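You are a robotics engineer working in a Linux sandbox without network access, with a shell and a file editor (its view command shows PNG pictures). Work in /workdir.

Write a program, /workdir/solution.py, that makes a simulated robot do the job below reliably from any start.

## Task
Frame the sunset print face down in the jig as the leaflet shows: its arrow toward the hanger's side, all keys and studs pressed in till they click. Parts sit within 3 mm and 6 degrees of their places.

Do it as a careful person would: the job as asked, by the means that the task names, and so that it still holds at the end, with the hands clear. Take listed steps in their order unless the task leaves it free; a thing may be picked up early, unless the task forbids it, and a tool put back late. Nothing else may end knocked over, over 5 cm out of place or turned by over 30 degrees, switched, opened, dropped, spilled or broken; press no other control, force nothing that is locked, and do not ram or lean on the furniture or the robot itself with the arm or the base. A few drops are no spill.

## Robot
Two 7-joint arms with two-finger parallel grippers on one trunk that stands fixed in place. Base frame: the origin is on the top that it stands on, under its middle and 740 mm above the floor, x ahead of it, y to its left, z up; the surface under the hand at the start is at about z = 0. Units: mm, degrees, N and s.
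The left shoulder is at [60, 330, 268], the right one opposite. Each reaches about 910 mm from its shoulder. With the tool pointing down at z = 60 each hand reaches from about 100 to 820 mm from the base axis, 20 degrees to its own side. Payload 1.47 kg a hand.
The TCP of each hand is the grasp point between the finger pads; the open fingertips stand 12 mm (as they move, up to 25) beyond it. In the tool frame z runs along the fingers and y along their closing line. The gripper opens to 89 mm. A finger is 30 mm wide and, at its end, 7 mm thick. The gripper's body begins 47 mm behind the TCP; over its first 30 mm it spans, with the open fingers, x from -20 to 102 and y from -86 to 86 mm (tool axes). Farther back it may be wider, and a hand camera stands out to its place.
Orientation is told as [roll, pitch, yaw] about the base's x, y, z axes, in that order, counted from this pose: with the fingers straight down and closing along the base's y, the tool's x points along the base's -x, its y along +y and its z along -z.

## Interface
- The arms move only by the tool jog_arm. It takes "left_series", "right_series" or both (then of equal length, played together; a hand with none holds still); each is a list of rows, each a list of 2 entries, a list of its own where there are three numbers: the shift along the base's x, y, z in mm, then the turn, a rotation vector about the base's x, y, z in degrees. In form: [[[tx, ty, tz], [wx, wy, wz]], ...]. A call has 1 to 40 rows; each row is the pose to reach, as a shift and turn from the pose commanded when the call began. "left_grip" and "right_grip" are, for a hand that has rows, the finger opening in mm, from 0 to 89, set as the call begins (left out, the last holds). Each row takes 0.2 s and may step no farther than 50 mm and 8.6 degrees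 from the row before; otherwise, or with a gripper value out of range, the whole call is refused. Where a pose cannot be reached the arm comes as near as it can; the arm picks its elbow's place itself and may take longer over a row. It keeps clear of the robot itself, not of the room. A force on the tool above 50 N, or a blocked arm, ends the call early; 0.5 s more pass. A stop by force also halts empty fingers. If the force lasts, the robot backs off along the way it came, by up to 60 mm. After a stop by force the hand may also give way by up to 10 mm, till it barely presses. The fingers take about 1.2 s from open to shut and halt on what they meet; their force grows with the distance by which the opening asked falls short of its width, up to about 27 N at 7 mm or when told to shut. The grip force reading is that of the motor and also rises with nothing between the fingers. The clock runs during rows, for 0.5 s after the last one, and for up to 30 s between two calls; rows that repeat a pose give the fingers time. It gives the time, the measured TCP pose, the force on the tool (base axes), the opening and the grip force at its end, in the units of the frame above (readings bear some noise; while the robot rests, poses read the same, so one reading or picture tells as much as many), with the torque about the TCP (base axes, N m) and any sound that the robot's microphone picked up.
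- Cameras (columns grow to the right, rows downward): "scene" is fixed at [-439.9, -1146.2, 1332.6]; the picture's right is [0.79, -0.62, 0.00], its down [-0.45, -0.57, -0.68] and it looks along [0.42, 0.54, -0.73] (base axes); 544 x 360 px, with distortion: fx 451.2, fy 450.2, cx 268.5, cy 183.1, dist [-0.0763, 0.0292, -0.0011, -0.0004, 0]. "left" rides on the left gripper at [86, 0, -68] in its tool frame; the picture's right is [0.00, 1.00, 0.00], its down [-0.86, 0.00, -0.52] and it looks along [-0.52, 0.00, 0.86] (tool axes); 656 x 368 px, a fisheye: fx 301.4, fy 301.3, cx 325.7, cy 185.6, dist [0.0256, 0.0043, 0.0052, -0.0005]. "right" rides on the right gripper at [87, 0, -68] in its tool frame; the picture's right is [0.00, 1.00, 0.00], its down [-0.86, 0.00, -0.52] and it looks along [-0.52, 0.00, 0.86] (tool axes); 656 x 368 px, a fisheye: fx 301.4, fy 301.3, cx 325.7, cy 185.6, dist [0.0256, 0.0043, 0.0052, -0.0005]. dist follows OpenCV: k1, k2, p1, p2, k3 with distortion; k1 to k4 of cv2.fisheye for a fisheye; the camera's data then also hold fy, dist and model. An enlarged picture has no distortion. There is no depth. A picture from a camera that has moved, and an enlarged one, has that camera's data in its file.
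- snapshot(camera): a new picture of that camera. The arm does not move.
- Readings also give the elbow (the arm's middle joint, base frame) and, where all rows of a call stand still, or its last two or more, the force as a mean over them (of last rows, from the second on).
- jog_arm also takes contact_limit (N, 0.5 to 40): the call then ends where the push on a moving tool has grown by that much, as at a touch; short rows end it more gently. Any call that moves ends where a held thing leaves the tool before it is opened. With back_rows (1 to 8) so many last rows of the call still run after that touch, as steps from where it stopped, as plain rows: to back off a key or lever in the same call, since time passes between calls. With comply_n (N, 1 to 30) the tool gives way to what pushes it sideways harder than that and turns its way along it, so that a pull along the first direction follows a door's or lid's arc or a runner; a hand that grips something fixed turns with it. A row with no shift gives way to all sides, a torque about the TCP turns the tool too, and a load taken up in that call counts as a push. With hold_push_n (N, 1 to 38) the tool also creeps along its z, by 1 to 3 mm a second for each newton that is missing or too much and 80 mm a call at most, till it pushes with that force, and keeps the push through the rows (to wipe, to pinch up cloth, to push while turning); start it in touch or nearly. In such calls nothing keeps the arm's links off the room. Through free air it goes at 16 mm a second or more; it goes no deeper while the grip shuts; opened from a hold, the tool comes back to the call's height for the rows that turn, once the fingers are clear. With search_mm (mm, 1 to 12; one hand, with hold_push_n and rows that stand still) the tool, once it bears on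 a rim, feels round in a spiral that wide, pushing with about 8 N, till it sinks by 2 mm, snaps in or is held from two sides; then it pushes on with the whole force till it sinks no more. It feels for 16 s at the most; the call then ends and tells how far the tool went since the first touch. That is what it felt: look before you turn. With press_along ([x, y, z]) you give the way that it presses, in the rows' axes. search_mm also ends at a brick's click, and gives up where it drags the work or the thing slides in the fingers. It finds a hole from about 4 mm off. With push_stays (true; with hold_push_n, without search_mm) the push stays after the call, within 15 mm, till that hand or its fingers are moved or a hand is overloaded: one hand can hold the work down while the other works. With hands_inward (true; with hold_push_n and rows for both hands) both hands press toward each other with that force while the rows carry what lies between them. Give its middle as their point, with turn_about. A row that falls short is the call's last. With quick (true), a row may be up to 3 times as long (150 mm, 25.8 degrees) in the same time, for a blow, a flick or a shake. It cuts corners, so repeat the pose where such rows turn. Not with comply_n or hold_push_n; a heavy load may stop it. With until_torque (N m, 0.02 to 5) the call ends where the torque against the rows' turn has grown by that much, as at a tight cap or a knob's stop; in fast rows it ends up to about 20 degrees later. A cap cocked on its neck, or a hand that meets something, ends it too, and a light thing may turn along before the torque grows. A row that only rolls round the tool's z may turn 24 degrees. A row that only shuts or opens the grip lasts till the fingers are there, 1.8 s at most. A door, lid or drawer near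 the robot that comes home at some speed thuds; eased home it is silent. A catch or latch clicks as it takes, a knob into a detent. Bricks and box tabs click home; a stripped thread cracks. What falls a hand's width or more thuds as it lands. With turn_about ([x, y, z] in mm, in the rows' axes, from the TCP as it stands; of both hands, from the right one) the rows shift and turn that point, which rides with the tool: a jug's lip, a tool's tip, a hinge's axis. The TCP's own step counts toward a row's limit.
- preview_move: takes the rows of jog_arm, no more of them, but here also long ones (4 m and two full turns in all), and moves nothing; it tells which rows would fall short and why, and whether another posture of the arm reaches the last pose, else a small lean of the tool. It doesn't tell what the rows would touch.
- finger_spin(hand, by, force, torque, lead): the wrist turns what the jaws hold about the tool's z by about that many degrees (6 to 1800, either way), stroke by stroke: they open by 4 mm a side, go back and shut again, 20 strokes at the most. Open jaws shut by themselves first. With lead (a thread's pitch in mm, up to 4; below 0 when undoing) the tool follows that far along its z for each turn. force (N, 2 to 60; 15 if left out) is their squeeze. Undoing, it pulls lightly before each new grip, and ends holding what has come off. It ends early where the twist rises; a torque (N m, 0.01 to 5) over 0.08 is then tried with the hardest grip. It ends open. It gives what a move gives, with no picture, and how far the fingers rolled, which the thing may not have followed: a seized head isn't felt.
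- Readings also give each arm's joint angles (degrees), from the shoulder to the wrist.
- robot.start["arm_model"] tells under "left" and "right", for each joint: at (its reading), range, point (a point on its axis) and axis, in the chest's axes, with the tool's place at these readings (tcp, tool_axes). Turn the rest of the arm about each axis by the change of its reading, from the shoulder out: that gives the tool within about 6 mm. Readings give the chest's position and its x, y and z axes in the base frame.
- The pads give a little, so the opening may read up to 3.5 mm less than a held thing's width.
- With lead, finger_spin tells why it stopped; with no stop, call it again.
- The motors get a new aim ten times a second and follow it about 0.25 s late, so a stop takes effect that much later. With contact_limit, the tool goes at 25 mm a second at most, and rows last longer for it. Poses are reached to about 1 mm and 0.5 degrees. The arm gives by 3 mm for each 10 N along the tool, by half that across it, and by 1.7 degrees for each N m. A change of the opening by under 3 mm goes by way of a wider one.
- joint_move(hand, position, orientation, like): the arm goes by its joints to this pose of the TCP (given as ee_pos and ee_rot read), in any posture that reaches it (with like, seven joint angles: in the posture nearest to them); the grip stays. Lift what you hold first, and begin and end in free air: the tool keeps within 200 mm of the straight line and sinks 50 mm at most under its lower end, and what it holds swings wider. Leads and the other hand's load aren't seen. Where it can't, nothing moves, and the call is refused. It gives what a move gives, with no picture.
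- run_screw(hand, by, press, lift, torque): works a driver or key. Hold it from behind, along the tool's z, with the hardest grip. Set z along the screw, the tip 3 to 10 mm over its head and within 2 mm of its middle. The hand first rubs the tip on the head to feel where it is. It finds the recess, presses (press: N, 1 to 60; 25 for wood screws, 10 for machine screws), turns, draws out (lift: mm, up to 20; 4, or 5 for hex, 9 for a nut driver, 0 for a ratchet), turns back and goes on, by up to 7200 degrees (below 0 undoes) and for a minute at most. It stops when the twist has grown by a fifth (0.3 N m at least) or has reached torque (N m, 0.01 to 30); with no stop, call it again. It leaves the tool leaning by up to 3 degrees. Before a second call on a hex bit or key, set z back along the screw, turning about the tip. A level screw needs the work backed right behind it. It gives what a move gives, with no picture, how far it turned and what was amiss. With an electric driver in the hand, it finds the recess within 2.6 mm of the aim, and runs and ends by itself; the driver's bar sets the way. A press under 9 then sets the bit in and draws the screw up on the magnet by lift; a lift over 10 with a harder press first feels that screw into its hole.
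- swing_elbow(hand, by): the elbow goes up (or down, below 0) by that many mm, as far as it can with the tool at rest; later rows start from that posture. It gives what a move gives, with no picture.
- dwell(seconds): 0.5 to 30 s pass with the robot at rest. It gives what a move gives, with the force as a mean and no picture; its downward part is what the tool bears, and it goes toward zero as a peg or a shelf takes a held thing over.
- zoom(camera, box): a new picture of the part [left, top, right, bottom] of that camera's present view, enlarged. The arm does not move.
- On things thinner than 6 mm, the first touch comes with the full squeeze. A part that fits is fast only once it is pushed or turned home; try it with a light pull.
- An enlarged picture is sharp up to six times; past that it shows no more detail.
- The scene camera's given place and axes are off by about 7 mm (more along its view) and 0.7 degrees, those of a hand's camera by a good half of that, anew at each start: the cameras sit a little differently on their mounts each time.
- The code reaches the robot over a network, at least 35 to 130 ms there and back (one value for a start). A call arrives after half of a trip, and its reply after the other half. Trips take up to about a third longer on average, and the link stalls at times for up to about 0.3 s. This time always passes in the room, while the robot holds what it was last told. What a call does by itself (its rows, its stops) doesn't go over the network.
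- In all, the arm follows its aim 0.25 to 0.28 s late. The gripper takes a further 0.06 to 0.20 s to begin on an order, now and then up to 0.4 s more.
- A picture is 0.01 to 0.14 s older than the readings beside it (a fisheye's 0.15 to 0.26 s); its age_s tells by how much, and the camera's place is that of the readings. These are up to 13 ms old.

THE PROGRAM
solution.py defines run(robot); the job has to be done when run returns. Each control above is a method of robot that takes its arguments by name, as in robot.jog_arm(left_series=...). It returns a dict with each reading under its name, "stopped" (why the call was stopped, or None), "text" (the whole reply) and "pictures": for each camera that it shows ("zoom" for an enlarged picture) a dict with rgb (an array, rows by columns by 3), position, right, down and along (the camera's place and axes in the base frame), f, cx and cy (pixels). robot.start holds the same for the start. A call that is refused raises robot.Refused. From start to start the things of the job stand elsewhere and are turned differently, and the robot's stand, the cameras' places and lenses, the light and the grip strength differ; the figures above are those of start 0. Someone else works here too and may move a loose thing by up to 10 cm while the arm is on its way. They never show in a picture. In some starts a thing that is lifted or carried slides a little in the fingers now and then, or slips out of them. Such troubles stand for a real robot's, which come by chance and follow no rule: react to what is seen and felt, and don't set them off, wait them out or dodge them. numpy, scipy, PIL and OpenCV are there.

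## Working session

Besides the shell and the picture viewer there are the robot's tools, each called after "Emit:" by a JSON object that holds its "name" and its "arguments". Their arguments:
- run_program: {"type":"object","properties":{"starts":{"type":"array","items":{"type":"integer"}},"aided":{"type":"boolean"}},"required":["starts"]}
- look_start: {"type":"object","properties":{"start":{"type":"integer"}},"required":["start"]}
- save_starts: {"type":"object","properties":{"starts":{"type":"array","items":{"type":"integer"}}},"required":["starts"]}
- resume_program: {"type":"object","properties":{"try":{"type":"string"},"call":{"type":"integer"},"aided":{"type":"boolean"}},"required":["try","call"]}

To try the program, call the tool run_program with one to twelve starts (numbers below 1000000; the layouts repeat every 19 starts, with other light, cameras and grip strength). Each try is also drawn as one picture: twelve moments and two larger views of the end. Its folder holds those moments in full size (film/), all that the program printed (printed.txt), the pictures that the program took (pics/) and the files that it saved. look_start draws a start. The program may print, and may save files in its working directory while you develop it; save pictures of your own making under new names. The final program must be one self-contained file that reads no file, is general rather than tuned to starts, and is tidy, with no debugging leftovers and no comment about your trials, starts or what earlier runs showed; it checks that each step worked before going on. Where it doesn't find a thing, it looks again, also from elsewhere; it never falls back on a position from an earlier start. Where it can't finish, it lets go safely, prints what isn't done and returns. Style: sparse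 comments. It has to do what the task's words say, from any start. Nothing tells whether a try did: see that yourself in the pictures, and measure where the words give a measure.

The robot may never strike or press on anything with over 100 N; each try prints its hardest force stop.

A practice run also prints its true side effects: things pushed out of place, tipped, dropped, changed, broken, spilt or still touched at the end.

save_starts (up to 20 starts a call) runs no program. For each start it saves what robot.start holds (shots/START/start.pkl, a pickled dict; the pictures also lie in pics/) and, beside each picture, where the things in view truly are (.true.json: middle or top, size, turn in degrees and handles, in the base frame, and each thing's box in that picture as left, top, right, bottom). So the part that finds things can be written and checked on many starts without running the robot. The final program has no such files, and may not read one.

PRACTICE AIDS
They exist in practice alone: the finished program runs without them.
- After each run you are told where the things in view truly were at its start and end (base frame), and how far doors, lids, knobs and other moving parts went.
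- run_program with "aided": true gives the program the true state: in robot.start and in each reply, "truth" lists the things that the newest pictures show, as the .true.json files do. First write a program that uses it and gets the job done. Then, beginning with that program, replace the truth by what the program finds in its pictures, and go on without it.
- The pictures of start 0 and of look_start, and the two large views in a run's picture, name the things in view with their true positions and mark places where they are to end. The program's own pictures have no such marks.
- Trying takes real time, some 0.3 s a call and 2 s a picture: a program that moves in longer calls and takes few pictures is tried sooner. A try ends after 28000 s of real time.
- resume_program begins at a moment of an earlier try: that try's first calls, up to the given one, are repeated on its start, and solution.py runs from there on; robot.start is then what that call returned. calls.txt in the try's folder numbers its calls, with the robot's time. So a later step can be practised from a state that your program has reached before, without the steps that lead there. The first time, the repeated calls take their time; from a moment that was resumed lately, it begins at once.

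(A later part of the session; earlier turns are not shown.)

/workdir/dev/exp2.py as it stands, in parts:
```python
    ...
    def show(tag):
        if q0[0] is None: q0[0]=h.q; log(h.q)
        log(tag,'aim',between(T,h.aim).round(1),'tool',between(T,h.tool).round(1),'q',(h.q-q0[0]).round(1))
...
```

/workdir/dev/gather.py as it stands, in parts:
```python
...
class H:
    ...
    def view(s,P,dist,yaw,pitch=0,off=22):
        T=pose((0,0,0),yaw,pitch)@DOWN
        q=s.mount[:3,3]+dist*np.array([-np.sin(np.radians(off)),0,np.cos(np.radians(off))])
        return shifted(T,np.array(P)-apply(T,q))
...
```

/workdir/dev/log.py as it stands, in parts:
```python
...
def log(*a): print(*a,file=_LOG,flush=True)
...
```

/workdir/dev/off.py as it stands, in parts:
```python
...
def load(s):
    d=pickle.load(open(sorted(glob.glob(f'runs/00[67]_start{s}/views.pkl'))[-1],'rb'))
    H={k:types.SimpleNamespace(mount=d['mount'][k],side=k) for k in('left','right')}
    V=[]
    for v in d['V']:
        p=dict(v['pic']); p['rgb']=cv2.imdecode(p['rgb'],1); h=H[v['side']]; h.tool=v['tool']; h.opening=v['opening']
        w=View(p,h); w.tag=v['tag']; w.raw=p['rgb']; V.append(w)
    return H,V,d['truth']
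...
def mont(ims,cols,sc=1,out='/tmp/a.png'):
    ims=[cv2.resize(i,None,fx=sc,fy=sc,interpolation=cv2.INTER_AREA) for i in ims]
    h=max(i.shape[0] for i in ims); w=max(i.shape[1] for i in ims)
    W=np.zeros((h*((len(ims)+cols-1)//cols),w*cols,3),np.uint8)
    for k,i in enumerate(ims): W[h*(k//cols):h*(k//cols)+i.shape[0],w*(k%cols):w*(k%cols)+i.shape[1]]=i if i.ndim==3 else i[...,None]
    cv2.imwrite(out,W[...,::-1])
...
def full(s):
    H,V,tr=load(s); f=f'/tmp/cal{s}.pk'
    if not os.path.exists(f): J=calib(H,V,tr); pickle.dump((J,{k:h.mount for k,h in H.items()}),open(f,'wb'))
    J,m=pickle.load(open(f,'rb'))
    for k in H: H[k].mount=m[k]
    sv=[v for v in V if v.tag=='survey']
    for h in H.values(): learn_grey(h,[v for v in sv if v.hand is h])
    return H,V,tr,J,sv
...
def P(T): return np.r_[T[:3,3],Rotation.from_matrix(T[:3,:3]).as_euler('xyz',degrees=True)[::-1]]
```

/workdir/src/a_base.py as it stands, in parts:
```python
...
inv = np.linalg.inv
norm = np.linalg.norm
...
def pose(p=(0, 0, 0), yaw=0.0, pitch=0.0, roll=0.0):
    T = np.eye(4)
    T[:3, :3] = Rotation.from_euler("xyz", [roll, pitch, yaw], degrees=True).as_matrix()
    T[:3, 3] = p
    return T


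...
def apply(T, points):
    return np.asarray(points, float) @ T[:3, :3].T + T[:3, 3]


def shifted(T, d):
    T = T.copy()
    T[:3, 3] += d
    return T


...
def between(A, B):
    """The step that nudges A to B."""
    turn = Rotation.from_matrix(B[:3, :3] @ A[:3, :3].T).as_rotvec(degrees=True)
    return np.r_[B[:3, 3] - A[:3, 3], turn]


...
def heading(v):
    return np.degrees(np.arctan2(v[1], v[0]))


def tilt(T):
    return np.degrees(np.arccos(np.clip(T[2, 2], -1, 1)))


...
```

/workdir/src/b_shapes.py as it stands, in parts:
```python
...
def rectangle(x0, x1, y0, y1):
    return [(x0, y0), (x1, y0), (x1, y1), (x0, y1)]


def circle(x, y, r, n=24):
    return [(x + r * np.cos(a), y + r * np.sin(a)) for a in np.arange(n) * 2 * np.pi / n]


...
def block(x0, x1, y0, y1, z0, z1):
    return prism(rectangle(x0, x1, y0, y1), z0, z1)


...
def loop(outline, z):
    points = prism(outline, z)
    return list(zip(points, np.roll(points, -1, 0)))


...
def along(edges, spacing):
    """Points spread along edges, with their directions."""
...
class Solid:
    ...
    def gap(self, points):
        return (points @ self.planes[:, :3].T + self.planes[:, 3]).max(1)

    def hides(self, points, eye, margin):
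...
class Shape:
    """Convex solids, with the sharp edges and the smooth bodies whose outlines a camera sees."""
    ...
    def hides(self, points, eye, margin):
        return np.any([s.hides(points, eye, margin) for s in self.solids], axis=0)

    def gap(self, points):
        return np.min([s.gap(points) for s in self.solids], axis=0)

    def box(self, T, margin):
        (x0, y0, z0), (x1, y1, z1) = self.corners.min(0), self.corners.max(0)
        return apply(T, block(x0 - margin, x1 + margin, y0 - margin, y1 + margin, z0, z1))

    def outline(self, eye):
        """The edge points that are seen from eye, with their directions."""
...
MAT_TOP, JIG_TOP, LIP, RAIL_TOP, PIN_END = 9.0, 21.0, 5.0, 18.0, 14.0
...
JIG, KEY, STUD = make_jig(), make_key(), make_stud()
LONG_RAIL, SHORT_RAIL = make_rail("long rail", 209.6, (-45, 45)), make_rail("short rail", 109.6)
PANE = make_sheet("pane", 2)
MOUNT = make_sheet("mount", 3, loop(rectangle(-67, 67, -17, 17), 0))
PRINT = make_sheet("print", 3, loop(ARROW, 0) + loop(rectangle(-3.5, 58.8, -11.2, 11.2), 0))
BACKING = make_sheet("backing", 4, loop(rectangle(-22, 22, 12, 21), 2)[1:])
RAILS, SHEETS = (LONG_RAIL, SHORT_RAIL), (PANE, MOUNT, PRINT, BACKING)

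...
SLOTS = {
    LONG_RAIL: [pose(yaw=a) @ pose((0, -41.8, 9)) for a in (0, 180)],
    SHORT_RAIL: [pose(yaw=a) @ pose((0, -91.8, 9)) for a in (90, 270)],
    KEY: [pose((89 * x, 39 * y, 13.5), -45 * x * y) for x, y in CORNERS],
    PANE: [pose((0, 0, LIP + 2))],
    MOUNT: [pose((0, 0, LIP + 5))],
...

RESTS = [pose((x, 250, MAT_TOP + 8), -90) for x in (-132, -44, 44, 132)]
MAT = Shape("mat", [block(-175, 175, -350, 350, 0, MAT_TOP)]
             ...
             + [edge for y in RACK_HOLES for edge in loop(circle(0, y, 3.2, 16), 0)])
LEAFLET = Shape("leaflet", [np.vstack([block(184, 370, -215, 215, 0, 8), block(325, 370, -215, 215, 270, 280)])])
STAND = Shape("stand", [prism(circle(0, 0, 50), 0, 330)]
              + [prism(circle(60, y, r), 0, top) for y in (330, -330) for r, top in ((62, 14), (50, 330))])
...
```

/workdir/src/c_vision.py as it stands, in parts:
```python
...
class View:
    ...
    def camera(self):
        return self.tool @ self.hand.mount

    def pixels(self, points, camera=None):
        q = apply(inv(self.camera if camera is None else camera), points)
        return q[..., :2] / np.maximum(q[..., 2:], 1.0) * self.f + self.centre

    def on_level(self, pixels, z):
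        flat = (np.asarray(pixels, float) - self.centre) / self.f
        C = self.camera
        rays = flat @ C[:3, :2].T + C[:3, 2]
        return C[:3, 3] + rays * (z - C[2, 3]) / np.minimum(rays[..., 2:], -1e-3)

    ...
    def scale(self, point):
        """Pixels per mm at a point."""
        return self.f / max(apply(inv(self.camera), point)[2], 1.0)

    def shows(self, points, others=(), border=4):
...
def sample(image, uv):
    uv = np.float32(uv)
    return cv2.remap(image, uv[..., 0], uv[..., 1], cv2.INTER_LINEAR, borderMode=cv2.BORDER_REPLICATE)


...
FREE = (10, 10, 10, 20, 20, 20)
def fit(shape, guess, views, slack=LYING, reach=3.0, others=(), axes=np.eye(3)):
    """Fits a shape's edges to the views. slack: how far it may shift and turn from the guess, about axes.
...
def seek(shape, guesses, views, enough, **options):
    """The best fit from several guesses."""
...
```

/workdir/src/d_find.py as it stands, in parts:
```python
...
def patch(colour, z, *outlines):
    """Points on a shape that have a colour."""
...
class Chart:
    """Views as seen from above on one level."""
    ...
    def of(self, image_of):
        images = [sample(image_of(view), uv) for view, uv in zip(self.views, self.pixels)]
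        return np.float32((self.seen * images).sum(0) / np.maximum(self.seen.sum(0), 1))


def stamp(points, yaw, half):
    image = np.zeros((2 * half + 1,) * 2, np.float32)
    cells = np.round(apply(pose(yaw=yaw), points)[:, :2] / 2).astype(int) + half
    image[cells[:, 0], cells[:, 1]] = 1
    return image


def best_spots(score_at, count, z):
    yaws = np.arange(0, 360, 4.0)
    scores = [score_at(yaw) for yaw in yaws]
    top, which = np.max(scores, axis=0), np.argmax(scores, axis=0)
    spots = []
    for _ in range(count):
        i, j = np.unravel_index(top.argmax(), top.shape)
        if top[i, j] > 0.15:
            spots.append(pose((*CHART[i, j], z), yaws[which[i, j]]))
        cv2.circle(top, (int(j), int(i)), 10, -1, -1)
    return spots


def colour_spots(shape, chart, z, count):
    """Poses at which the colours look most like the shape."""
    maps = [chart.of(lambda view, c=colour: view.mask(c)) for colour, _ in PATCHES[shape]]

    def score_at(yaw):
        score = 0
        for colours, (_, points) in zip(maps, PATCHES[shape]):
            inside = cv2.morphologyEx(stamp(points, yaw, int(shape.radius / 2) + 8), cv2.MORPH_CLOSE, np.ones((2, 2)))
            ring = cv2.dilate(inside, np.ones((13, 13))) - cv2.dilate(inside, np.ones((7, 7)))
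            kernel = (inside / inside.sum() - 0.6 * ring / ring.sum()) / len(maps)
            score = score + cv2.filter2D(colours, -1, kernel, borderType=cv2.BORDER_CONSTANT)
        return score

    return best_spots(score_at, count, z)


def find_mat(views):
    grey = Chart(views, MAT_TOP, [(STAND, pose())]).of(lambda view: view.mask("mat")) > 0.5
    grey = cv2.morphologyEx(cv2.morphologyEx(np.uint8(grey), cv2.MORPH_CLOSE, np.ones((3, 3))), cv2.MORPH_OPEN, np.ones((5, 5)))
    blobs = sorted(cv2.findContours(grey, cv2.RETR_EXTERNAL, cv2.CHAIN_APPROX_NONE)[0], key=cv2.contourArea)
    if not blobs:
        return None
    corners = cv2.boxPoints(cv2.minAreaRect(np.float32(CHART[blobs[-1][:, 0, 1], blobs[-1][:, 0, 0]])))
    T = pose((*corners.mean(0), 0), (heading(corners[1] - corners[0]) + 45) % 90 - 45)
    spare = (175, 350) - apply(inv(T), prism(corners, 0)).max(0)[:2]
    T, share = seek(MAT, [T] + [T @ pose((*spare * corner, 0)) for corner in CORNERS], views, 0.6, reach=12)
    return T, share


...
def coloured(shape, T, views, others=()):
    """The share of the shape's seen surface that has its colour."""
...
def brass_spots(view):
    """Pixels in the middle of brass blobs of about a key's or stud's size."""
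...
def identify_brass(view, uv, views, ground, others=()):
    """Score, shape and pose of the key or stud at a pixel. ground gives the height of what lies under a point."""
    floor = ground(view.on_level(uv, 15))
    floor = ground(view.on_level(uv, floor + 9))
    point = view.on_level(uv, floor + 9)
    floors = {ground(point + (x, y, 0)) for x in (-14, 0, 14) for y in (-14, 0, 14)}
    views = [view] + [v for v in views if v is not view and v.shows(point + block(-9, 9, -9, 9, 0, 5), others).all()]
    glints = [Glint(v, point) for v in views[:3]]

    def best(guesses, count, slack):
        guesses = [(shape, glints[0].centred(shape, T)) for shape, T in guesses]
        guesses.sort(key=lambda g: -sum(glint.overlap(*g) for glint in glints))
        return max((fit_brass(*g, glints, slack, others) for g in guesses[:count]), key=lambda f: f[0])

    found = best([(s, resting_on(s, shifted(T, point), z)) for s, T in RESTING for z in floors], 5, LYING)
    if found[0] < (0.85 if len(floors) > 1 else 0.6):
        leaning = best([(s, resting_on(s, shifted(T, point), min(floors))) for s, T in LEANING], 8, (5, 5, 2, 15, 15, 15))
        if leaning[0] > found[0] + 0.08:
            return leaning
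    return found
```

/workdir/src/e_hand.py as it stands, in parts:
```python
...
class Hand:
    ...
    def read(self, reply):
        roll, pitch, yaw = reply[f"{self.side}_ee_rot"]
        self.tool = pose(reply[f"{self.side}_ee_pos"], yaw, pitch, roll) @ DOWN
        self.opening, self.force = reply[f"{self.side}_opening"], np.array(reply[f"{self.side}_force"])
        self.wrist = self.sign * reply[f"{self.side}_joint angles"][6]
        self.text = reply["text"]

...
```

View /tmp/a.png

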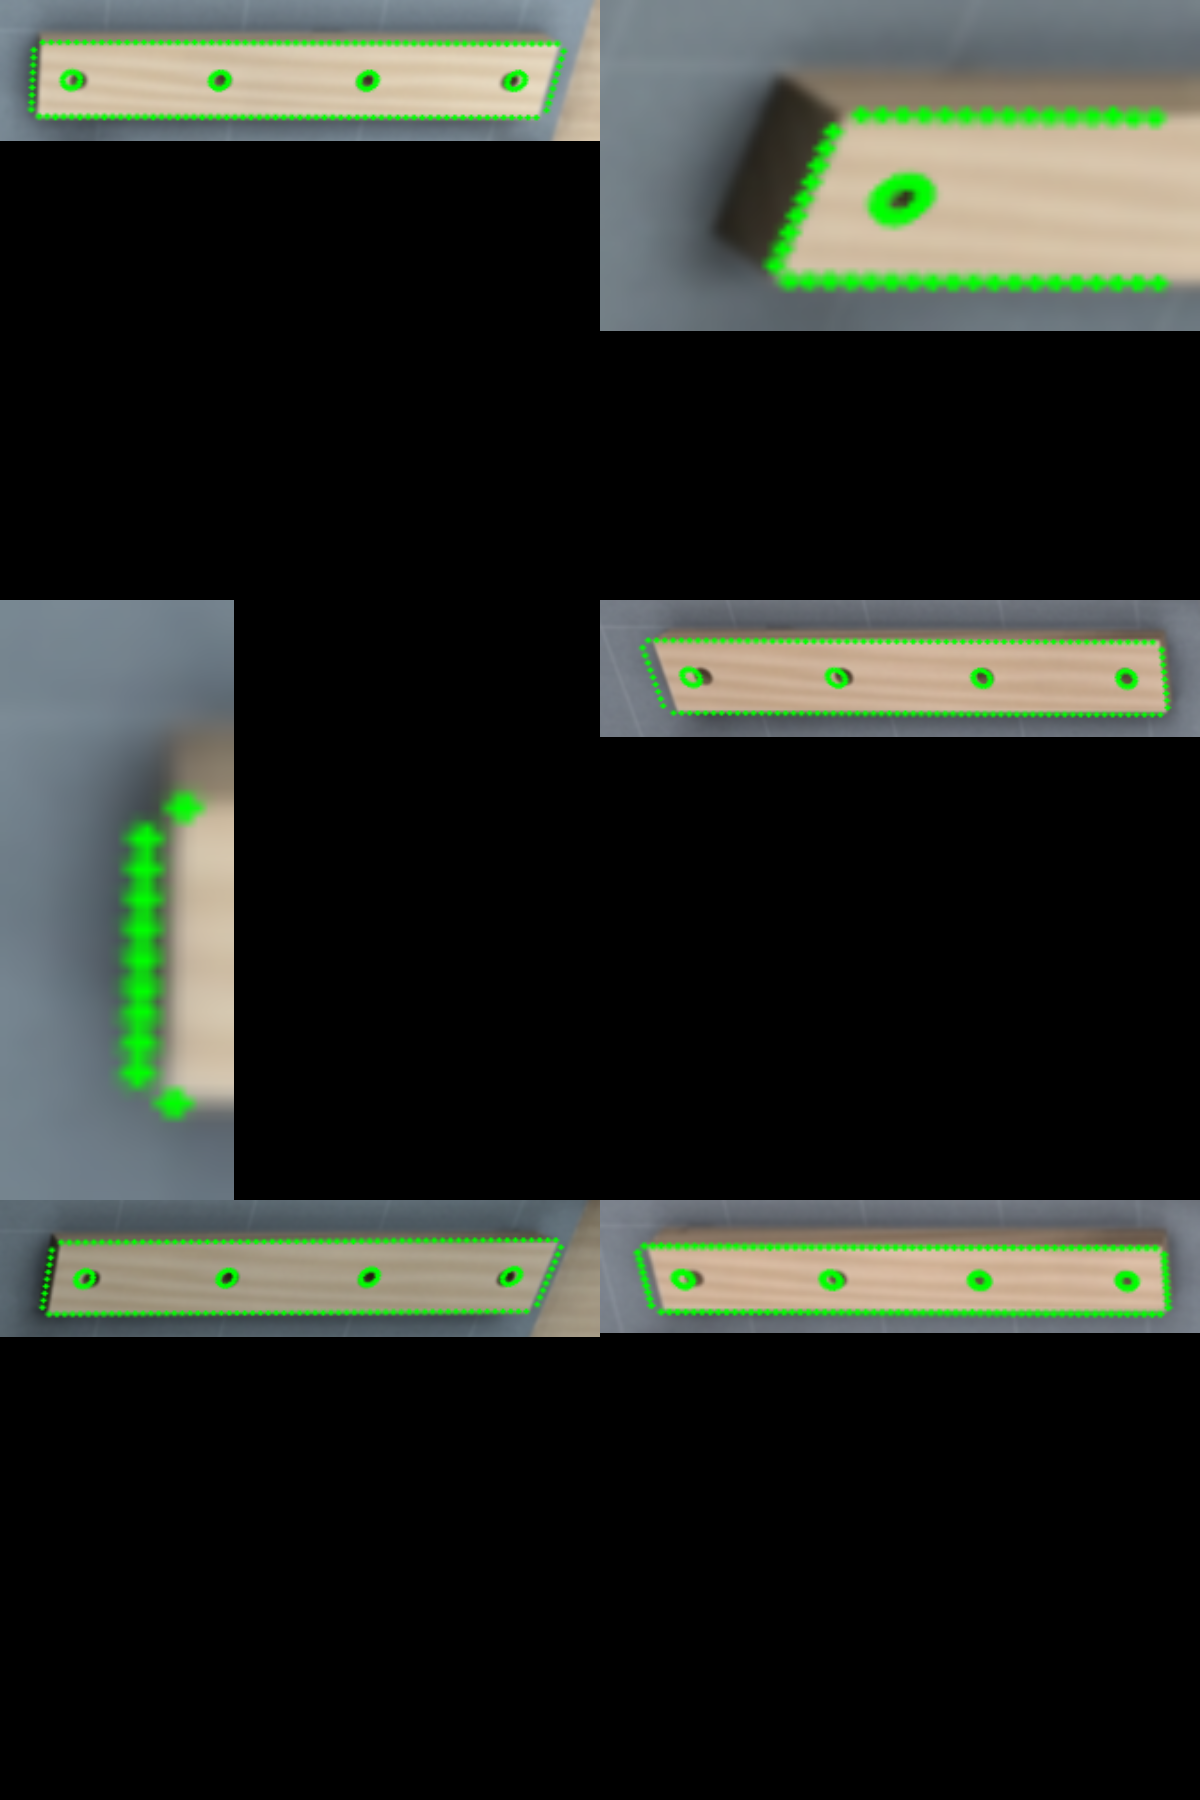

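```bash
cd /workdir && python3 - <<'EOF'
p='/workdir/src/b_shapes.py'; s=open(p).read()
a=s.index("RESTS = ["); b=s.index("LEAFLET = ")
s=s[:a]+'''# The mat carries a wooden rack and four pairs of rests; the leaflet stands behind it.
RESTS = [pose((x, 250, MAT_TOP + 8), -90) for x in (-132, -44, 44, 132)]
MAT = Shape("mat", [block(-175, 175, -350, 350, 0, MAT_TOP), block(-129, -101, -335.5, -150.5, 0, 21)]
            + [apply(rest, block(x - 4, x + 4, -22, 22, -8, 0)) for rest in RESTS for x in (-49, 49)],
            loop(rectangle(-175, 175, -350, 350), MAT_TOP), spacing=10.0)
'''+s[b:]
open(p,'w').write(s)
EOF
cat > src/f_bench.py <<'EOF'
# ---------------------------------------------------------------- what lies where

class Relief:
    """The heights of things over the table, in cells of 1 mm."""
    CORNER, SIZE = np.array([-300, -850]), np.array([1200, 1700])

    def __init__(self, things):
        self.sharp = np.zeros(self.SIZE, np.float32)
        for shape, T in things:
            for solid in shape.solids:
                rim = self.cells(apply(T, solid.corners))
                low = rim.min(0)
                inside = np.zeros(np.ptp(rim, axis=0) + 1, np.uint8)
                cells = np.argwhere(cv2.fillConvexPoly(inside, cv2.convexHull((rim - low)[:, ::-1].copy()), 1)) + low
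                planes = solid.planes @ inv(T)
                planes = planes[planes[:, 2] > 0.2]
                top = (-((cells + self.CORNER) @ planes[:, :2].T + planes[:, 3]) / planes[:, 2]).min(1)
                self.sharp[tuple(cells.T)] = np.maximum(self.sharp[tuple(cells.T)], top)
        self.wide = cv2.dilate(self.sharp, cv2.getStructuringElement(cv2.MORPH_ELLIPSE, (5, 5)))

    def cells(self, points):
        return np.int32(np.clip(points[..., :2] - self.CORNER + 0.5, 0, self.SIZE - 1))

    def height(self, points):
        return self.sharp[tuple(np.moveaxis(self.cells(points), -1, 0))]

    def lift(self, points):
        """How far a cloud of points has to rise to be clear of everything."""
        return (self.wide[tuple(np.moveaxis(self.cells(points), -1, 0))] - points[..., 2]).max(-1)

    def rest(self, shape, T, middle=(0, 0)):
        """How a rail or sheet comes to lie at the place and heading of T."""
        sole = SOLES[shape]
        flat = pose((*T[:2, 3], 0), heading(T[:3, 0]))
        plane = np.column_stack([sole[:, :2], np.ones(len(sole))])
        a, b, z = linprog((*middle, 1), -plane, -self.height(apply(flat, sole)), bounds=[(-1, 1), (-1, 1), (0, None)]).x
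        return flat @ pose((0, 0, z - sole[0, 2] * norm((a, b, 1))), 0, *np.degrees(np.arctan((-a, b))))


SOLES = {shape: patch(None, shape.corners[:, 2].min(), cv2.convexHull(np.float32(shape.corners[:, :2]))[:, 0])[1]
         for shape in RAILS + SHEETS}


class Thing:
    def __init__(self, shape, T, sure=True):
        self.shape, self.T, self.sure = shape, T, sure
        self.failures = 0

    @property
    def place(self):
        return self.T[:3, 3]


def showing(views, shape, T, others, least=0.3):
    """The three views that show the most of a thing."""
    points = apply(T, SOLES[shape][::9] * (1, 1, 0) + (0, 0, shape.corners[:, 2].max())) if shape in SOLES else shape.box(T, 0)
    shares = [view.shows(points, others).mean() for view in views]
    return [views[k] for k in np.argsort(shares)[::-1][:3] if shares[k] > least]


def locate(shape, guess, views, relief, others):
    """Score and pose of a rail or sheet that lies about where guessed."""
    views = showing(views, shape, relief.rest(shape, guess), others)
    if not views:
        return 0.0, guess
    guesses = [relief.rest(shape, guess @ pose(d)) for d in ((0, 0, 0), (0, 6, 0), (0, -6, 0), (8, 0, 0), (-8, 0, 0))]
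    guesses = {tuple(np.round(T[2] * (30, 30, 0, 0.5))): shifted(T, (guess - T)[:3, 3] * (1, 1, 0)) for T in guesses}
    T, share = seek(shape, list(guesses.values()), views, 0.7, reach=5, others=others)
    T, share = max((T, share - 0.1), fit(shape, relief.rest(shape, T), views, others=others), key=lambda found: found[1])
    if tilt(T) > 1 or share < 0.6:
        T, share = max((T, share + 0.03), fit(shape, T, views, FREE, 4, others), key=lambda found: found[1])
    return share * min(1.0, coloured(shape, T, views, others) / 0.7), T


class Bench:
    """What is known of the mat, the jig, the parts fitted in it and the loose ones."""

    def __init__(self, mat, jig):
        self.mat, self.jig, self.fitted, self.loose = mat, jig, [], []

    def things(self, without=None):
        return [(STAND, pose()), (LEAFLET, self.mat), (MAT, self.mat), (JIG, self.jig),
                *((shape, self.jig @ slot) for shape, slot in self.fitted),
                *((thing.shape, thing.T) for thing in self.loose if thing is not without)]

    def opaque(self, without=None):
        return [(shape, T) for shape, T in self.things(without) if shape is not PANE]

    def open_slots(self, shape):
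        return [slot for slot in SLOTS[shape] if not any(slot is taken for _, taken in self.fitted)]

    def lying(self, shape):
        return [thing for thing in self.loose if thing.shape is shape]

    def lacks(self, shape, held=None):
        return len(self.lying(shape)) + (shape is held) < len(self.open_slots(shape))

    def find_flat(self, shape, views):
        """Looks for the rails or the sheet of a kind."""
        def guesses():
            if shape in SHEETS:
                yield from (self.mat @ rest for rest in RESTS
                            if all(norm(apply(self.mat, rest[:3, 3]) - thing.place) > 20 for thing in self.loose))
            z = 25 if shape in RAILS else 16
            known = [(other, T) for other, T in self.opaque() if other in (STAND, LEAFLET)]
            if shape is not PANE:
                for T in colour_spots(shape, Chart(views, z, known), z, 8):
                    yield T

        for guess in guesses():
            score, T = locate(shape, guess, views, Relief(self.things()), self.opaque())
            print('   ',shape.name,P(guess)[[0,1,3]],P(T),round(score,2))
            if score > 0.5 and all(norm(T[:2, 3] - thing.place[:2]) > 12 for thing in self.loose):
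                self.loose.append(Thing(shape, T, tilt(T) < 1))
            if not self.lacks(shape):
                return
EOF
export OMP_NUM_THREADS=1; cat > /tmp/t1.py <<'EOF'
exec(open('dev/off.py').read())
import time
for s in map(int,sys.argv[1:]):
    H,V,tr,J,sv=full(s)
    M,q=find_mat(sv); b=Bench(M,J['right']); t=time.time(); print(s)
    for sh in (BACKING,PRINT,MOUNT,PANE,LONG_RAIL,SHORT_RAIL): b.find_flat(sh,sv)
    print(time.time()-t)
EOF
python3 /tmp/t1.py 0 6 8
```

```text
0
    backing [215.1  164.71 -90.  ] [215.21 164.94  20.93 -89.95   0.01   0.04] 0.0
    backing [303.1  164.71 -90.  ] [303.56 166.48  21.   -90.08   0.01   0.04] 0.0
    backing [391.1 164.7 -90. ] [391.2  164.77  21.07 -90.01   0.01   0.04] 0.75
    print [215.1  164.71 -90.  ] [215.11 164.69  19.94 -89.91   0.01   0.04] 0.78
    mount [303.1  164.71 -90.  ] [303.05 165.65  17.57 -89.87  -0.5    2.81] 0.02
    mount [479.1 164.7 -90. ] [479.22 164.82  20.13 -89.92   0.02   0.04] 0.97
    pane [303.1  164.71 -90.  ] [304.01 165.79  18.99 -90.25   0.01   0.05] 0.7
    long rail [272. -90. -92.] [270.34 -84.95  17.91 -89.97   0.01   0.03] 0.81
    long rail [208. -84. -88.] [205.39 -84.96  17.87 -90.     0.02   0.03] 0.76
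    short rail [ 442. -346.    0.] [ 442.39 -346.77   17.98   -0.03   -0.04    0.01] 0.87
    short rail [ 526. -430. -152.] [ 527.81 -436.92   12.5  -159.62  -11.24  -10.73] 0.98
11.344131231307983
6
    backing [215.04 365.21 -90.02] [215.02 364.9   20.89 -90.22  -0.01   0.01] 0.0
    backing [303.04 365.19 -90.02] [301.76 366.61  14.79 -89.94  -0.05   1.97] 0.0
    backing [391.04 365.16 -90.02] [390.71 365.18  20.94 -90.    -0.01   0.02] 0.62
    print [215.04 365.21 -90.02] [214.76 364.98  19.89 -90.09  -0.01   0.01] 0.8
    mount [303.04 365.19 -90.02] [302.51 365.56  19.91 -89.84  -0.01   0.02] 0.01
    mount [479.04 365.14 -90.02] [479.37 365.02  19.97 -90.    -0.01   0.02] 0.97
    pane [303.04 365.19 -90.02] [302.44 365.62  18.91 -89.89  -0.01   0.02] 0.8
    long rail [ 168. -224.   92.] [ 164.05 -222.44   14.54   91.41   -0.8   -26.75] 0.91
    long rail [178. 140. -92.] [175.73 146.01  17.92 -90.11  -0.01   0.01] 0.67
    short rail [ 454. -190.   92.] [ 455.14 -190.33   18.07   92.06    0.01   -0.01] 0.98
    short rail [440. -78.   0.] [442.28 -76.68  18.03  -0.12  -0.02  -0.01] 0.87
7.011754035949707
8
    backing [214.63 364.77 -89.96] [214.67 364.46  20.78 -90.    -0.03   0.03] 0.0
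    backing [302.63 364.83 -89.96] [302.85 364.89  20.82 -89.94  -0.03   0.03] 0.0
    backing [390.63 364.9  -89.96] [390.58 364.77  20.89 -89.92  -0.02   0.03] 0.79
    print [214.63 364.77 -89.96] [214.49 364.46  19.78 -89.86  -0.02   0.03] 0.81
    mount [302.63 364.83 -89.96] [302.28 365.43  17.06 -89.77  -0.59   2.38] 0.02
    mount [478.63 364.97 -89.96] [478.66 364.77  19.94 -89.89  -0.03   0.03] 0.97
    pane [302.63 364.83 -89.96] [302.49 365.21  18.83 -89.79  -0.03   0.04] 0.64
    long rail [272. 108. -92.] [270.11 114.7   17.92 -89.91  -0.03   0.02] 0.76
    long rail [158.  16. -88.] [151.52  15.25   5.14 -90.15   0.85  -8.49] 0.53
    short rail [ 478. -210.  116.] [ 479.92 -208.87   18.21  117.68    0.04   -0.02] 0.99
    short rail [440. -80.   0.] [442.02 -77.13  18.1    0.12  -0.03  -0.02] 0.93
7.8589537143707275
```

```bash
cd /workdir && python3 - <<'EOF'
p='/workdir/src/f_bench.py'; s=open(p).read()
s=s.replace('''    def rest(self, shape, T, middle=(0, 0)):''','''    def rest(self, shape, T):''').replace("linprog((*middle, 1),","linprog((0, 0, 1),")
s=s.replace("flat = pose((*T[:2, 3], 0), heading(T[:3, 0]))","flat = pose(apply(T, sole[0] * (0, 0, 1)) * (1, 1, 0), heading(T[:3, 0]))")
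a=s.index("    guesses = [relief.rest("); b=s.index("    return share * min")
s=s[:a]+'''    offsets = [(0, y, 0) for y in (0, 3, -3, 6, -6, 9, -9)] + [(8, 0, 0), (-8, 0, 0)]
    T, _ = seek(shape, [relief.rest(shape, guess @ pose(d)) for d in offsets], views, 0.7, reach=5, others=others)
    free, free_share = fit(shape, T, views, FREE, 4, others)
    T, share = fit(shape, relief.rest(shape, T), views, others=others)
    if free_share > share + (0.15 if tilt(T) < 1 else -0.02):
        T, share = free, free_share
'''+s[b:]
s=s.replace("            print('   ',shape.name,P(guess)[[0,1,3]],P(T),round(score,2))\n","            if score>.2 and (shape in RAILS or score<.62): print('   ',shape.name,P(guess)[[0,1,3]],P(T),round(score,2))\n")
open(p,'w').write(s)
EOF
export OMP_NUM_THREADS=1; python3 /tmp/t1.py 0 2 3 4 5 > /tmp/o1 & python3 /tmp/t1.py 6 8 9 11 12 17 > /tmp/o2; wait; cat /tmp/o1 /tmp/o2
```

```text
0
    long rail [272. -90. -92.] [270.34 -84.95  17.91 -89.97   0.01   0.03] 0.81
    long rail [208. -84. -88.] [205.39 -84.96  17.87 -90.     0.02   0.03] 0.76
    short rail [ 442. -346.    0.] [ 442.38 -346.77   17.98   -0.03   -0.04    0.01] 0.87
    short rail [ 526. -430. -152.] [ 527.81 -436.92   12.49 -159.63  -11.26  -10.73] 0.97
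15.092796325683594
2
    long rail [ 96. 144. 100.] [ 87.56 149.36   9.    98.64   0.     0.01] 0.95
    long rail [206.  16. -88.] [205.14  15.14  17.93 -89.96  -0.01   0.02] 0.71
    short rail [ 488. -254.  172.] [ 489.54 -252.02   18.1   172.44    0.03    0.01] 0.96
    short rail [ 438. -140.  132.] [ 439.56 -138.36   16.64  130.28    0.03    0.  ] 0.93
14.262150049209595
3
    long rail [272. 114. -88.] [270.44 115.    17.95 -89.79   0.02   0.01] 0.69
    long rail [208. 114. -88.] [205.35 114.86  17.92 -89.89   0.02   0.01] 0.65
    short rail [440. -78.   0.] [442.23 -77.08  16.37  -0.04   0.43   0.61] 0.72
    short rail [ 434. -152.  160.] [ 436.71 -151.6    16.22  160.82   -0.26    0.1 ] 0.89
17.04461932182312
4
    long rail [284.  30. -96.] [281.64  32.19  17.93 -95.51   0.     0.03] 0.82
    long rail [206.  10. -92.] [205.4   15.34  17.89 -89.97  -0.     0.03] 0.66
    short rail [ 412. -290.   12.] [ 413.54 -289.64   18.05   10.09   -0.04   -0.02] 0.96
    short rail [ 438. -176.  -12.] [ 442.56 -175.08   18.05  -15.14   -0.04   -0.  ] 0.93
15.828984498977661
5
    long rail [ 276. -180.   76.] [ 276.25 -175.96   14.78   72.66   -3.25    2.95] 0.66
    long rail [272. 208. -92.] [270.77 214.88  17.97 -90.32  -0.02   0.02] 0.74
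    short rail [440.  20.   0.] [441.6   22.81  18.07  -0.25  -0.02  -0.02] 0.76
    short rail [440. -48.   0.] [441.44 -47.1   18.11  -0.25  -0.02  -0.02] 0.76
14.02895975112915
6
    long rail [ 168. -224.   92.] [ 164.05 -222.45   14.53   91.41   -0.8   -26.74] 0.9
    long rail [178. 140. -92.] [175.73 146.02  17.92 -90.11  -0.01   0.01] 0.67
    short rail [ 454. -190.   92.] [ 455.14 -190.32   18.07   92.05    0.01   -0.01] 0.98
    short rail [440. -78.   0.] [442.28 -76.68  18.03  -0.13  -0.02  -0.01] 0.87
15.522667646408081
8
    long rail [272. 108. -92.] [270.11 114.7   17.92 -89.91  -0.03   0.02] 0.76
    long rail [158.  16. -88.] [151.49  19.66  12.49 -86.94   0.18  18.87] 0.69
    short rail [ 478. -210.  116.] [ 479.92 -208.87   18.21  117.69    0.04   -0.02] 1.0
    short rail [440. -80.   0.] [442.02 -77.13  18.1    0.13  -0.03  -0.02] 0.93
14.868905305862427
9
    long rail [222.  64. -88.] [220.3   64.96  17.94 -89.91  -0.02   0.02] 0.69
    long rail [158.  64. -88.] [155.34  65.41  17.9  -89.9   -0.01   0.02] 0.62
    short rail [ 454. -274.  -88.] [ 455.13 -271.44   18.17  -87.22   -0.02    0.03] 0.99
    short rail [ 390. -128.    0.] [ 392.04 -127.06   18.07   -0.     -0.03   -0.01] 0.87
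14.781793594360352
11
    long rail [ 272. -124.   88.] [ 272.1  -120.68   18.05   86.22    0.04   -0.03] 0.74
    long rail [208. 116. -88.] [205.87 114.7   17.86 -90.01  -0.03   0.04] 0.64
    short rail [ 366. -334.    8.] [ 366.32 -335.98    9.      4.3     0.     -0.  ] 0.83
    short rail [460. -62. 164.] [463.22 -61.45  18.14 163.98   0.05   0.02] 0.79
15.033750534057617
12
    long rail [ 182. -302.  108.] [ 180.88 -301.35   17.92  106.23    0.02   -0.02] 0.99
    long rail [200.  82. 168.] [195.87  86.43  17.84 166.37   0.03  -0.  ] 0.91
    short rail [ 526. -254. -144.] [ 527.65 -253.1    14.38 -143.73  -10.22   -7.73] 0.89
    short rail [ 410. -186.   52.] [ 411.19 -185.5    18.04   51.17   -0.01   -0.03] 0.95
11.949575901031494
17
    long rail [272. 206. -92.] [270.19 214.76  17.94 -90.03  -0.02   0.02] 0.78
    long rail [206. 212. -88.] [205.09 214.67  17.92 -90.02  -0.01   0.01] 0.76
    short rail [ 442.  -86. -144.] [ 443.81  -84.1    18.09 -143.75    0.01    0.03] 0.87
    short rail [438.  20.   0.] [441.72  23.31  16.68   0.05  -0.18   0.72] 0.93
9.832944869995117
```

```bash
cd /workdir && python3 - <<'EOF'
p='/workdir/src/f_bench.py'; s=open(p).read()
s=s.replace('''    if free_share > share + (0.15 if tilt(T) < 1 else -0.02):
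''','''    if free_share > share - 0.02 if tilt(T) > 1 else free_share > share + 0.15 and norm(between(T, free)) > 3.5:
''')
a=s.index("    def find_flat(")
s=s[:a]+'''    def find_flat(self, shape, views):
        """Rails or sheets of a kind that the views show, the likeliest first."""
        def guesses():
            if shape in SHEETS:
                yield from (self.mat @ rest for rest in RESTS)
            z = 25 if shape in RAILS else 14
            chart = Chart(views, z, [(STAND, pose()), (LEAFLET, self.mat)])
            yield from outline_spots(shape, chart, z, 10) if shape is PANE else colour_spots(shape, chart, z, 10)

        def known(T):
            alike = RAILS if shape in RAILS else SHEETS
            return any(other in alike and other.gap(apply(inv(place), [T[:3, 3]]) * (1, 1, 0))[0] < 1
                       and abs(T[:3, 0] @ place[:3, 0]) > 0.995 and abs(apply(inv(place), T[:3, 3])[1]) < 8
                       for other, place in self.things())

        for guess in guesses():
            if not known(guess):
                score, T = locate(shape, guess, views, Relief(self.things()), self.opaque())
                if score > 0.45 and not known(T):
                    yield Thing(shape, T, tilt(T) < 1)

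    def find_brass(self, views):
        """Keys and studs that the views show."""
        relief = Relief(self.things())
        spots = [(view, uv) for view in views for uv in brass_spots(view)]
        for view, uv in sorted(spots, key=lambda spot: norm(spot[0].on_level(spot[1], 15) - spot[0].camera[:3, 3])):
            golden = [(shape, T) for shape, T in self.things() if shape in (KEY, STUD, LEAFLET)]
            golden += [(HANGER, T) for shape, T in self.things() if shape is BACKING]
            point, eye = view.on_level(uv, 0), view.camera[:3, 3]
            if norm(point) < 850 and not any(shape.hides(apply(inv(T), [point]), apply(inv(T), eye), 3) for shape, T in golden):
                score, shape, T = identify_brass(view, uv, views, relief.height, self.opaque())
                if score > 0.35:
                    yield Thing(shape, T, score > 0.75 and tilt(T) < 1)
                print('   ',shape.name,P(T),round(score,2))
'''
open(p,'w').write(s)
p='/workdir/src/b_shapes.py'; s=open(p).read()
s=s.replace("RAILS, SHEETS =",'HANGER = Shape("hanger", [block(-22, 22, 12, 21, 0, 2)])\nRAILS, SHEETS =')
open(p,'w').write(s)
p='/workdir/src/d_find.py'; s=open(p).read()
s=s.replace('''def best_spots(score_at, count, z):
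    yaws = np.arange(0, 360, 4.0)
''','''def best_spots(score_at, yaws, count, z):
''').replace("return best_spots(score_at, count, z)","return best_spots(score_at, range(0, 360, 4), count, z)")
s=s.replace('''def find_mat(''','''def outline_spots(shape, chart, z, count):
    """Poses at which faint lines run along all four sides of a clear sheet."""
    def lines(view):
        level = np.log(view.rgb.mean(2) + 8)
        return cv2.dilate(np.clip((norm(np.gradient(level), axis=0) - 0.008) / 0.015, 0, 1), np.ones((3, 3)))

    marked = chart.of(lines)
    marked -= cv2.blur(marked, (9, 9))

    def score_at(yaw):
        sides = [stamp(along([edge], 1.0)[0], yaw, int(shape.radius / 2) + 2) for edge in shape.edges[:4]]
        scores = [cv2.filter2D(marked, -1, side / side.sum(), borderType=cv2.BORDER_CONSTANT) for side in sides]
        return np.mean(scores, axis=0) + np.minimum(scores[0], scores[2])

    return best_spots(score_at, range(0, 180, 2), count, z)


def find_mat(''')
s=s.replace("floors = {ground(point + (x, y, 0)) for","floors = {round(float(ground(point + (x, y, 0)))) for")
open(p,'w').write(s)
EOF
export OMP_NUM_THREADS=1; cat > /tmp/t1.py <<'EOF'
exec(open('dev/off.py').read())
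import time
for s in map(int,sys.argv[1:]):
    H,V,tr,J,sv=full(s)
    M,q=find_mat(sv); b=Bench(M,J['right']); t=time.time(); print(s)
    for sh in (BACKING,PRINT,MOUNT,PANE,LONG_RAIL,SHORT_RAIL):
        for th in b.find_flat(sh,sv):
            b.loose.append(th)
            if not b.lacks(sh): break
    t1=time.time()
    for th in b.find_brass(sv): b.loose.append(th)
    t2=time.time()
    print('pane',[P(T)[[0,1,3]] for T in outline_spots(PANE,Chart(sv[6:],19,[(STAND,pose()),(LEAFLET,M)]),19,6)],P(b.lying(PANE)[0].T)[:2])
    print(len(b.loose),t1-t,t2-t1,time.time()-t2)
    pickle.dump((M,b.jig,[(t.shape.name,t.T,t.sure) for t in b.loose]),open(f'/tmp/bench{s}.pk','wb'))
EOF
python3 /tmp/t1.py 0 2 3 4 5 > /tmp/o1 2>&1 & python3 /tmp/t1.py 6 8 9 11 12 17 > /tmp/o2 2>&1; wait; cat /tmp/o1 /tmp/o2 | sed 's/array//g; s/  */ /g'
```

```text
0
 key [ 385.99 -296.05 15.4 171.51 0. 0. ] 0.69
 stud [ 356.96 -356.77 23. -6.07 0. -0. ] 0.67
 stud [ 186.9 -257.02 15.49 179.53 0. -180. ] 0.67
 key [ 179.12 -298.96 15.4 54.56 0. 0. ] 0.76
 stud [ 115.11 -178.96 14. -2.05 -0. 0. ] 0.77
 key [ 186.39 -429.63 6.35 114.85 3.54 6.03] 0.93
 stud [ 135.16 -424.77 6.49 -179.9 0. -180. ] 0.76
 key [ 33.72 -204.68 6.4 37.89 0. 0. ] 0.92
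pane [([304., 164., 90.]), ([392., 164., 90.]), ([304., 188., 90.]), ([214., 164., 90.]), ([304., 122., 90.]), ([270., 164., 90.])] [304.08 165.79]
16 15.347858667373657 6.415984630584717 6.040177345275879
2
 stud [ 374.76 -297.65 21.81 -94.09 28.48 -4.56] 0.76
 key [252.89 -62.8 15.41 50.57 0. 0. ] 0.82
 key [ 458.64 -309.15 15.4 38.92 0. -0. ] 0.82
 key [ 181.3 -122.07 15.41 42.4 0. -0. ] 0.66
 stud [ 239.17 -401.03 14. 1.3 -0. 0. ] 0.81
 stud [ 138.97 -147.44 14.01 -0.95 0. -0. ] 0.71
 stud [ 182.21 -355.87 14. -0.27 -0. 0. ] 0.83
 key [ 107.62 -257.29 6.4 50.73 0. 0. ] 0.88
pane [([392., 266., 90.]), ([270., 266., 90.]), ([214., 264., 90.]), ([302., 264., 90.]), ([270., 288., 90.]), ([270., 240., 90.])] [302.92 265.04]
16 15.459741592407227 7.830205678939819 5.48626184463501
3
 stud [ 295.81 -278. 14. -3.65 0. -0. ] 0.71
 key [ 247.7 -274.07 6.4 48.65 0. 0. ] 0.59
 stud [ 494.11 -221.9 14. -0.62 0. -0. ] 0.98
 stud [ 174.17 -231.83 23. 1.52 -0. 0. ] 0.49
 stud [157.85 167.11 14. -0.14 -0. -0. ] 0.8
 key [125.51 -85.9 6.4 57.98 0. 0. ] 0.76
 key [ 101.16 -142.59 6.4 113.05 0. 0. ] 0.72
 key [116.62 12.81 6.4 160.41 -0. 0. ] 0.81
pane [([302., 366., 90.]), ([390., 366., 90.]), ([302., 344., 90.]), ([302., 390., 90.]), ([214., 366., 90.]), ([302., 318., 90.])] [301.88 365.37]
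16 20.1021990776062 9.26715874671936 6.6457390785217285
4
 key [ 346.13 -197.49 15.4 49.18 0. 0. ] 0.72
 stud [ 275.01 -205.72 23. -2.06 -0. -0. ] 0.64
 stud [ 322.9 -298.46 23. 3.09 -0. -0. ] 0.63
 key [ 307.99 -389.48 6.4 154.68 0. 0. ] 0.86
 stud [ 229.66 -362.92 14. -0.36 -0. 0. ] 0.8
 key [ 161.99 -125.27 7.57 92.76 -1.6 -90. ] 0.79
 key [ 97.97 -134.61 6.41 72.56 -0. 0. ] 0.72
 stud [156.82 -21.56 14. 1.67 -0. 0. ] 0.72
pane [([304., 266., 90.]), ([392., 266., 90.]), ([216., 264., 90.]), ([304., 288., 90.]), ([270., 266., 90.]), ([392., 288., 90.])] [303.2 264.94]
16 16.27169966697693 7.6064066886901855 5.303612947463989
5
 key [ 372.93 -104.95 15.4 39.3 -0. 0. ] 0.75
 key [ 434.36 -112.07 15.41 129.88 -0. -0. ] 0.72
 key [536.74 -85.16 6.41 96.6 0. -0. ] 0.77
 stud [147.43 169.13 14. -2.02 -0. -0. ] 0.88
 stud [186.99 64.1 23. -0.87 -0. -0. ] 0.79
 key [ 108.42 -167.7 6.4 13.08 0. 0. ] 0.88
 stud [132.1 88.27 14. -3.01 -0. -0. ] 0.89
 stud [117.83 -2.7 14. 2.6 -0. -0. ] 0.88
pane [([218., 466., 90.]), ([272., 464., 90.]), ([306., 464., 90.]), ([394., 464., 90.]), ([272., -34., 90.]), ([272., 414., 90.])] [305.13 464.49]
16 13.678597211837769 7.132337808609009 5.2137932777404785
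6
 stud [ 404.05 -116.31 23. -2.14 -0. 0. ] 0.64
 stud [ 272.95 -163.13 23. 1.31 0. -0. ] 0.68
 key [304.07 232.33 15.39 61.16 -0. 0. ] 0.78
 stud [ 502.7 -184.56 15.49 -174.39 -0. 180. ] 0.85
 stud [ 231.86 -292.85 14. -2.89 -0. 0. ] 0.76
 key [ 296.89 61.14 15.4 -178.58 -0. -0. ] 0.81
 key [295.01 -31.83 15.4 -2.3 0. 0. ] 0.82
 key [121.56 15.53 6.4 149.03 -0. 0. ] 0.81
pane [([302., 366., 90.]), ([390., 366., 90.]), ([214., 366., 90.]), ([270., 366., 90.]), ([302., 390., 90.]), ([302., 344., 90.])] [302.44 365.62]
16 16.08180570602417 7.388436794281006 6.360933542251587
8
 stud [ 345.95 -264.21 14. -0.07 0. -0. ] 0.76
 key [ 352.9 -159.25 15.41 45.24 0. 0. ] 0.76
 stud [ 261.9 -108.55 23.01 -1.69 -0. -0. ] 0.65
 key [ 220.68 -321.54 6.4 62.95 0. 0. ] 0.83
 key [ 169.9 -242.14 12.78 67.3 -37.57 3.33] 0.84
 stud [ 282.43 -37.31 15.49 175.5 0. -180. ] 0.7
 stud [ 126.7 -145.79 14.01 -0.87 -0. 0. ] 0.72
 key [109.6 15.37 6.41 119.02 -0. 0. ] 0.82
pane [([302., 364., 90.]), ([390., 366., 90.]), ([270., 366., 90.]), ([214., 366., 90.]), ([302., 386., 90.]), ([302., 342., 90.])] [302.5 365.14]
16 13.657756328582764 10.608896970748901 5.809276103973389
9
 key [ 391.63 -247.11 15.4 7.83 0. -0. ] 0.75
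 stud [ 338.04 -241.99 23. 2.24 0. -0. ] 0.63
 key [ 257.15 -298.72 8.06 127.41 -2.21 -84.27] 0.9
 key [ 130.98 -124.76 15.4 26.81 0. -0. ] 0.74
 stud [110.97 113.33 14. -0.48 0. 0. ] 0.77
 key [127.01 -78.73 15.4 28.36 0. -0. ] 0.75
 stud [ 76.45 -220.99 14. 1.25 -0. 0. ] 0.8
 stud [ 80.63 -137.83 14. -2.92 -0. 0. ] 0.78
pane [([252., 316., 90.]), ([340., 316., 90.]), ([252., 338., 90.]), ([164., 314., 90.]), ([252., 294., 90.]), ([252., 268., 90.])] [252.24 314.98]
16 16.362488269805908 10.403680801391602 5.9402241706848145
11
 key [ 429. -225.96 15.4 158.75 -0. 0. ] 0.77
 stud [ 476.07 -212.91 15.49 178.8 -0. -180. ] 0.87
 key [269.18 59.81 15.4 53.72 -0. 0. ] 0.83
 stud [ 187.94 -158.96 23. 1.74 -0. -0. ] 0.69
 key [ 165.22 -204.39 11.24 -4.44 -45.57 85.12] 0.86
 key [106.34 -61.75 6.39 125.7 0. 0. ] 0.83
 stud [114.27 56.38 14. 1.02 -0. 0. ] 0.72
 stud [124.26 14.29 14. 0.56 -0. 0. ] 0.73
pane [([304., 364., 90.]), ([392., 366., 90.]), ([304., 386., 90.]), ([304., 342., 90.]), ([304., 318., 90.]), ([216., 366., 90.])] [303.69 365.21]
16 14.171072959899902 10.408298254013062 5.287748098373413
12
 stud [ 290.77 -328.81 23. 2.65 -0. 0. ] 0.68
 stud [ 348.72 -371.16 14. -1.26 -0. 0. ] 0.75
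 stud [ 391.75 -373.37 14. -2.67 0. 0. ] 0.77
 stud [ 444.44 -268.88 15.49 -179.37 0. -180. ] 0.75
 key [277.99 -42.96 15.4 39.33 0. 0. ] 0.88
 key [ 471.72 -333.73 15.4 151.14 0. 0. ] 0.82
 key [ 118.48 -162.6 6.4 29.79 0. 0. ] 0.88
 key [117.99 7.85 6.4 45.85 0. 0. ] 0.85
pane [([304., 264., 90.]), ([392., 264., 90.]), ([214., 264., 90.]), ([304., 288., 90.]), ([270., 266., 90.]), ([392., 286., 90.])] [302.93 264.86]
16 13.930959701538086 7.041891574859619 5.703174591064453
17
 key [ 303.27 -176.4 6.4 29.54 0. 0. ] 0.81
 key [ 510.35 -187.73 6.4 58.08 -0. 0. ] 0.79
 key [276.6 -57.88 15.4 -10.54 0. -0. ] 0.87
 stud [287.49 11.87 23. 2.19 -0. -0. ] 0.62
 key [ 151.47 -184.1 6.41 159.57 -0. -0. ] 0.79
 stud [154.74 169.95 14. 4.21 -0. -0. ] 0.8
 stud [157.06 -72.07 14. -0.85 -0. -0. ] 0.73
 stud [142.32 29.08 14. -3.06 -0. -0. ] 0.78
pane [([304., 464., 90.]), ([216., 466., 90.]), ([304., 414., 90.]), ([272., 464., 90.]), ([304., 438., 90.]), ([304., 486., 90.])] [303.19 465.06]
16 13.358398675918579 5.963636159896851 5.102112054824829
```

```bash
cd /workdir && export OMP_NUM_THREADS=1; python3 - <<'EOF'
exec(open('dev/off.py').read())
SH={s.name:s for s in SLOTS}
ims=[]
for s,ps in((0,[(187,-257),(135,-425),(186,-429)]),(2,[(375,-297)]),(3,[(174,-232)]),(6,[(503,-184)]),(8,[(282,-37)]),(11,[(476,-213)]),(12,[(444,-269)])):
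    H,V,tr,J,sv=full(s); M,Jg,L=pickle.load(open(f'/tmp/bench{s}.pk','rb'))
    for p in ps:
        n,T,_=min(L,key=lambda l:norm(l[1][:2,3]-p))
        for v in [v for v in sv if v.shows(T[None,:3,3],border=10)[0]][:2]:
            u=v.pixels(T[:3,3]); r=22*v.scale(T[:3,3]); g=np.dstack(np.meshgrid(*[np.linspace(-r,r,200)]*2))+u
            im=np.uint8(sample(np.float32(v.raw),g)); q,_=SH[n].outline(apply(inv(T),v.camera[:3,3]))
            for w in (v.pixels(apply(T,q))-u+r)*100/r: cv2.circle(im,tuple(w.astype(int)),1,(0,255,0),-1)
            cv2.putText(im,f'{s} {p}',(2,14),0,.45,(255,0,0)); ims.append(im)
mont(ims,6)
EOF
```

```text
(no output)
```

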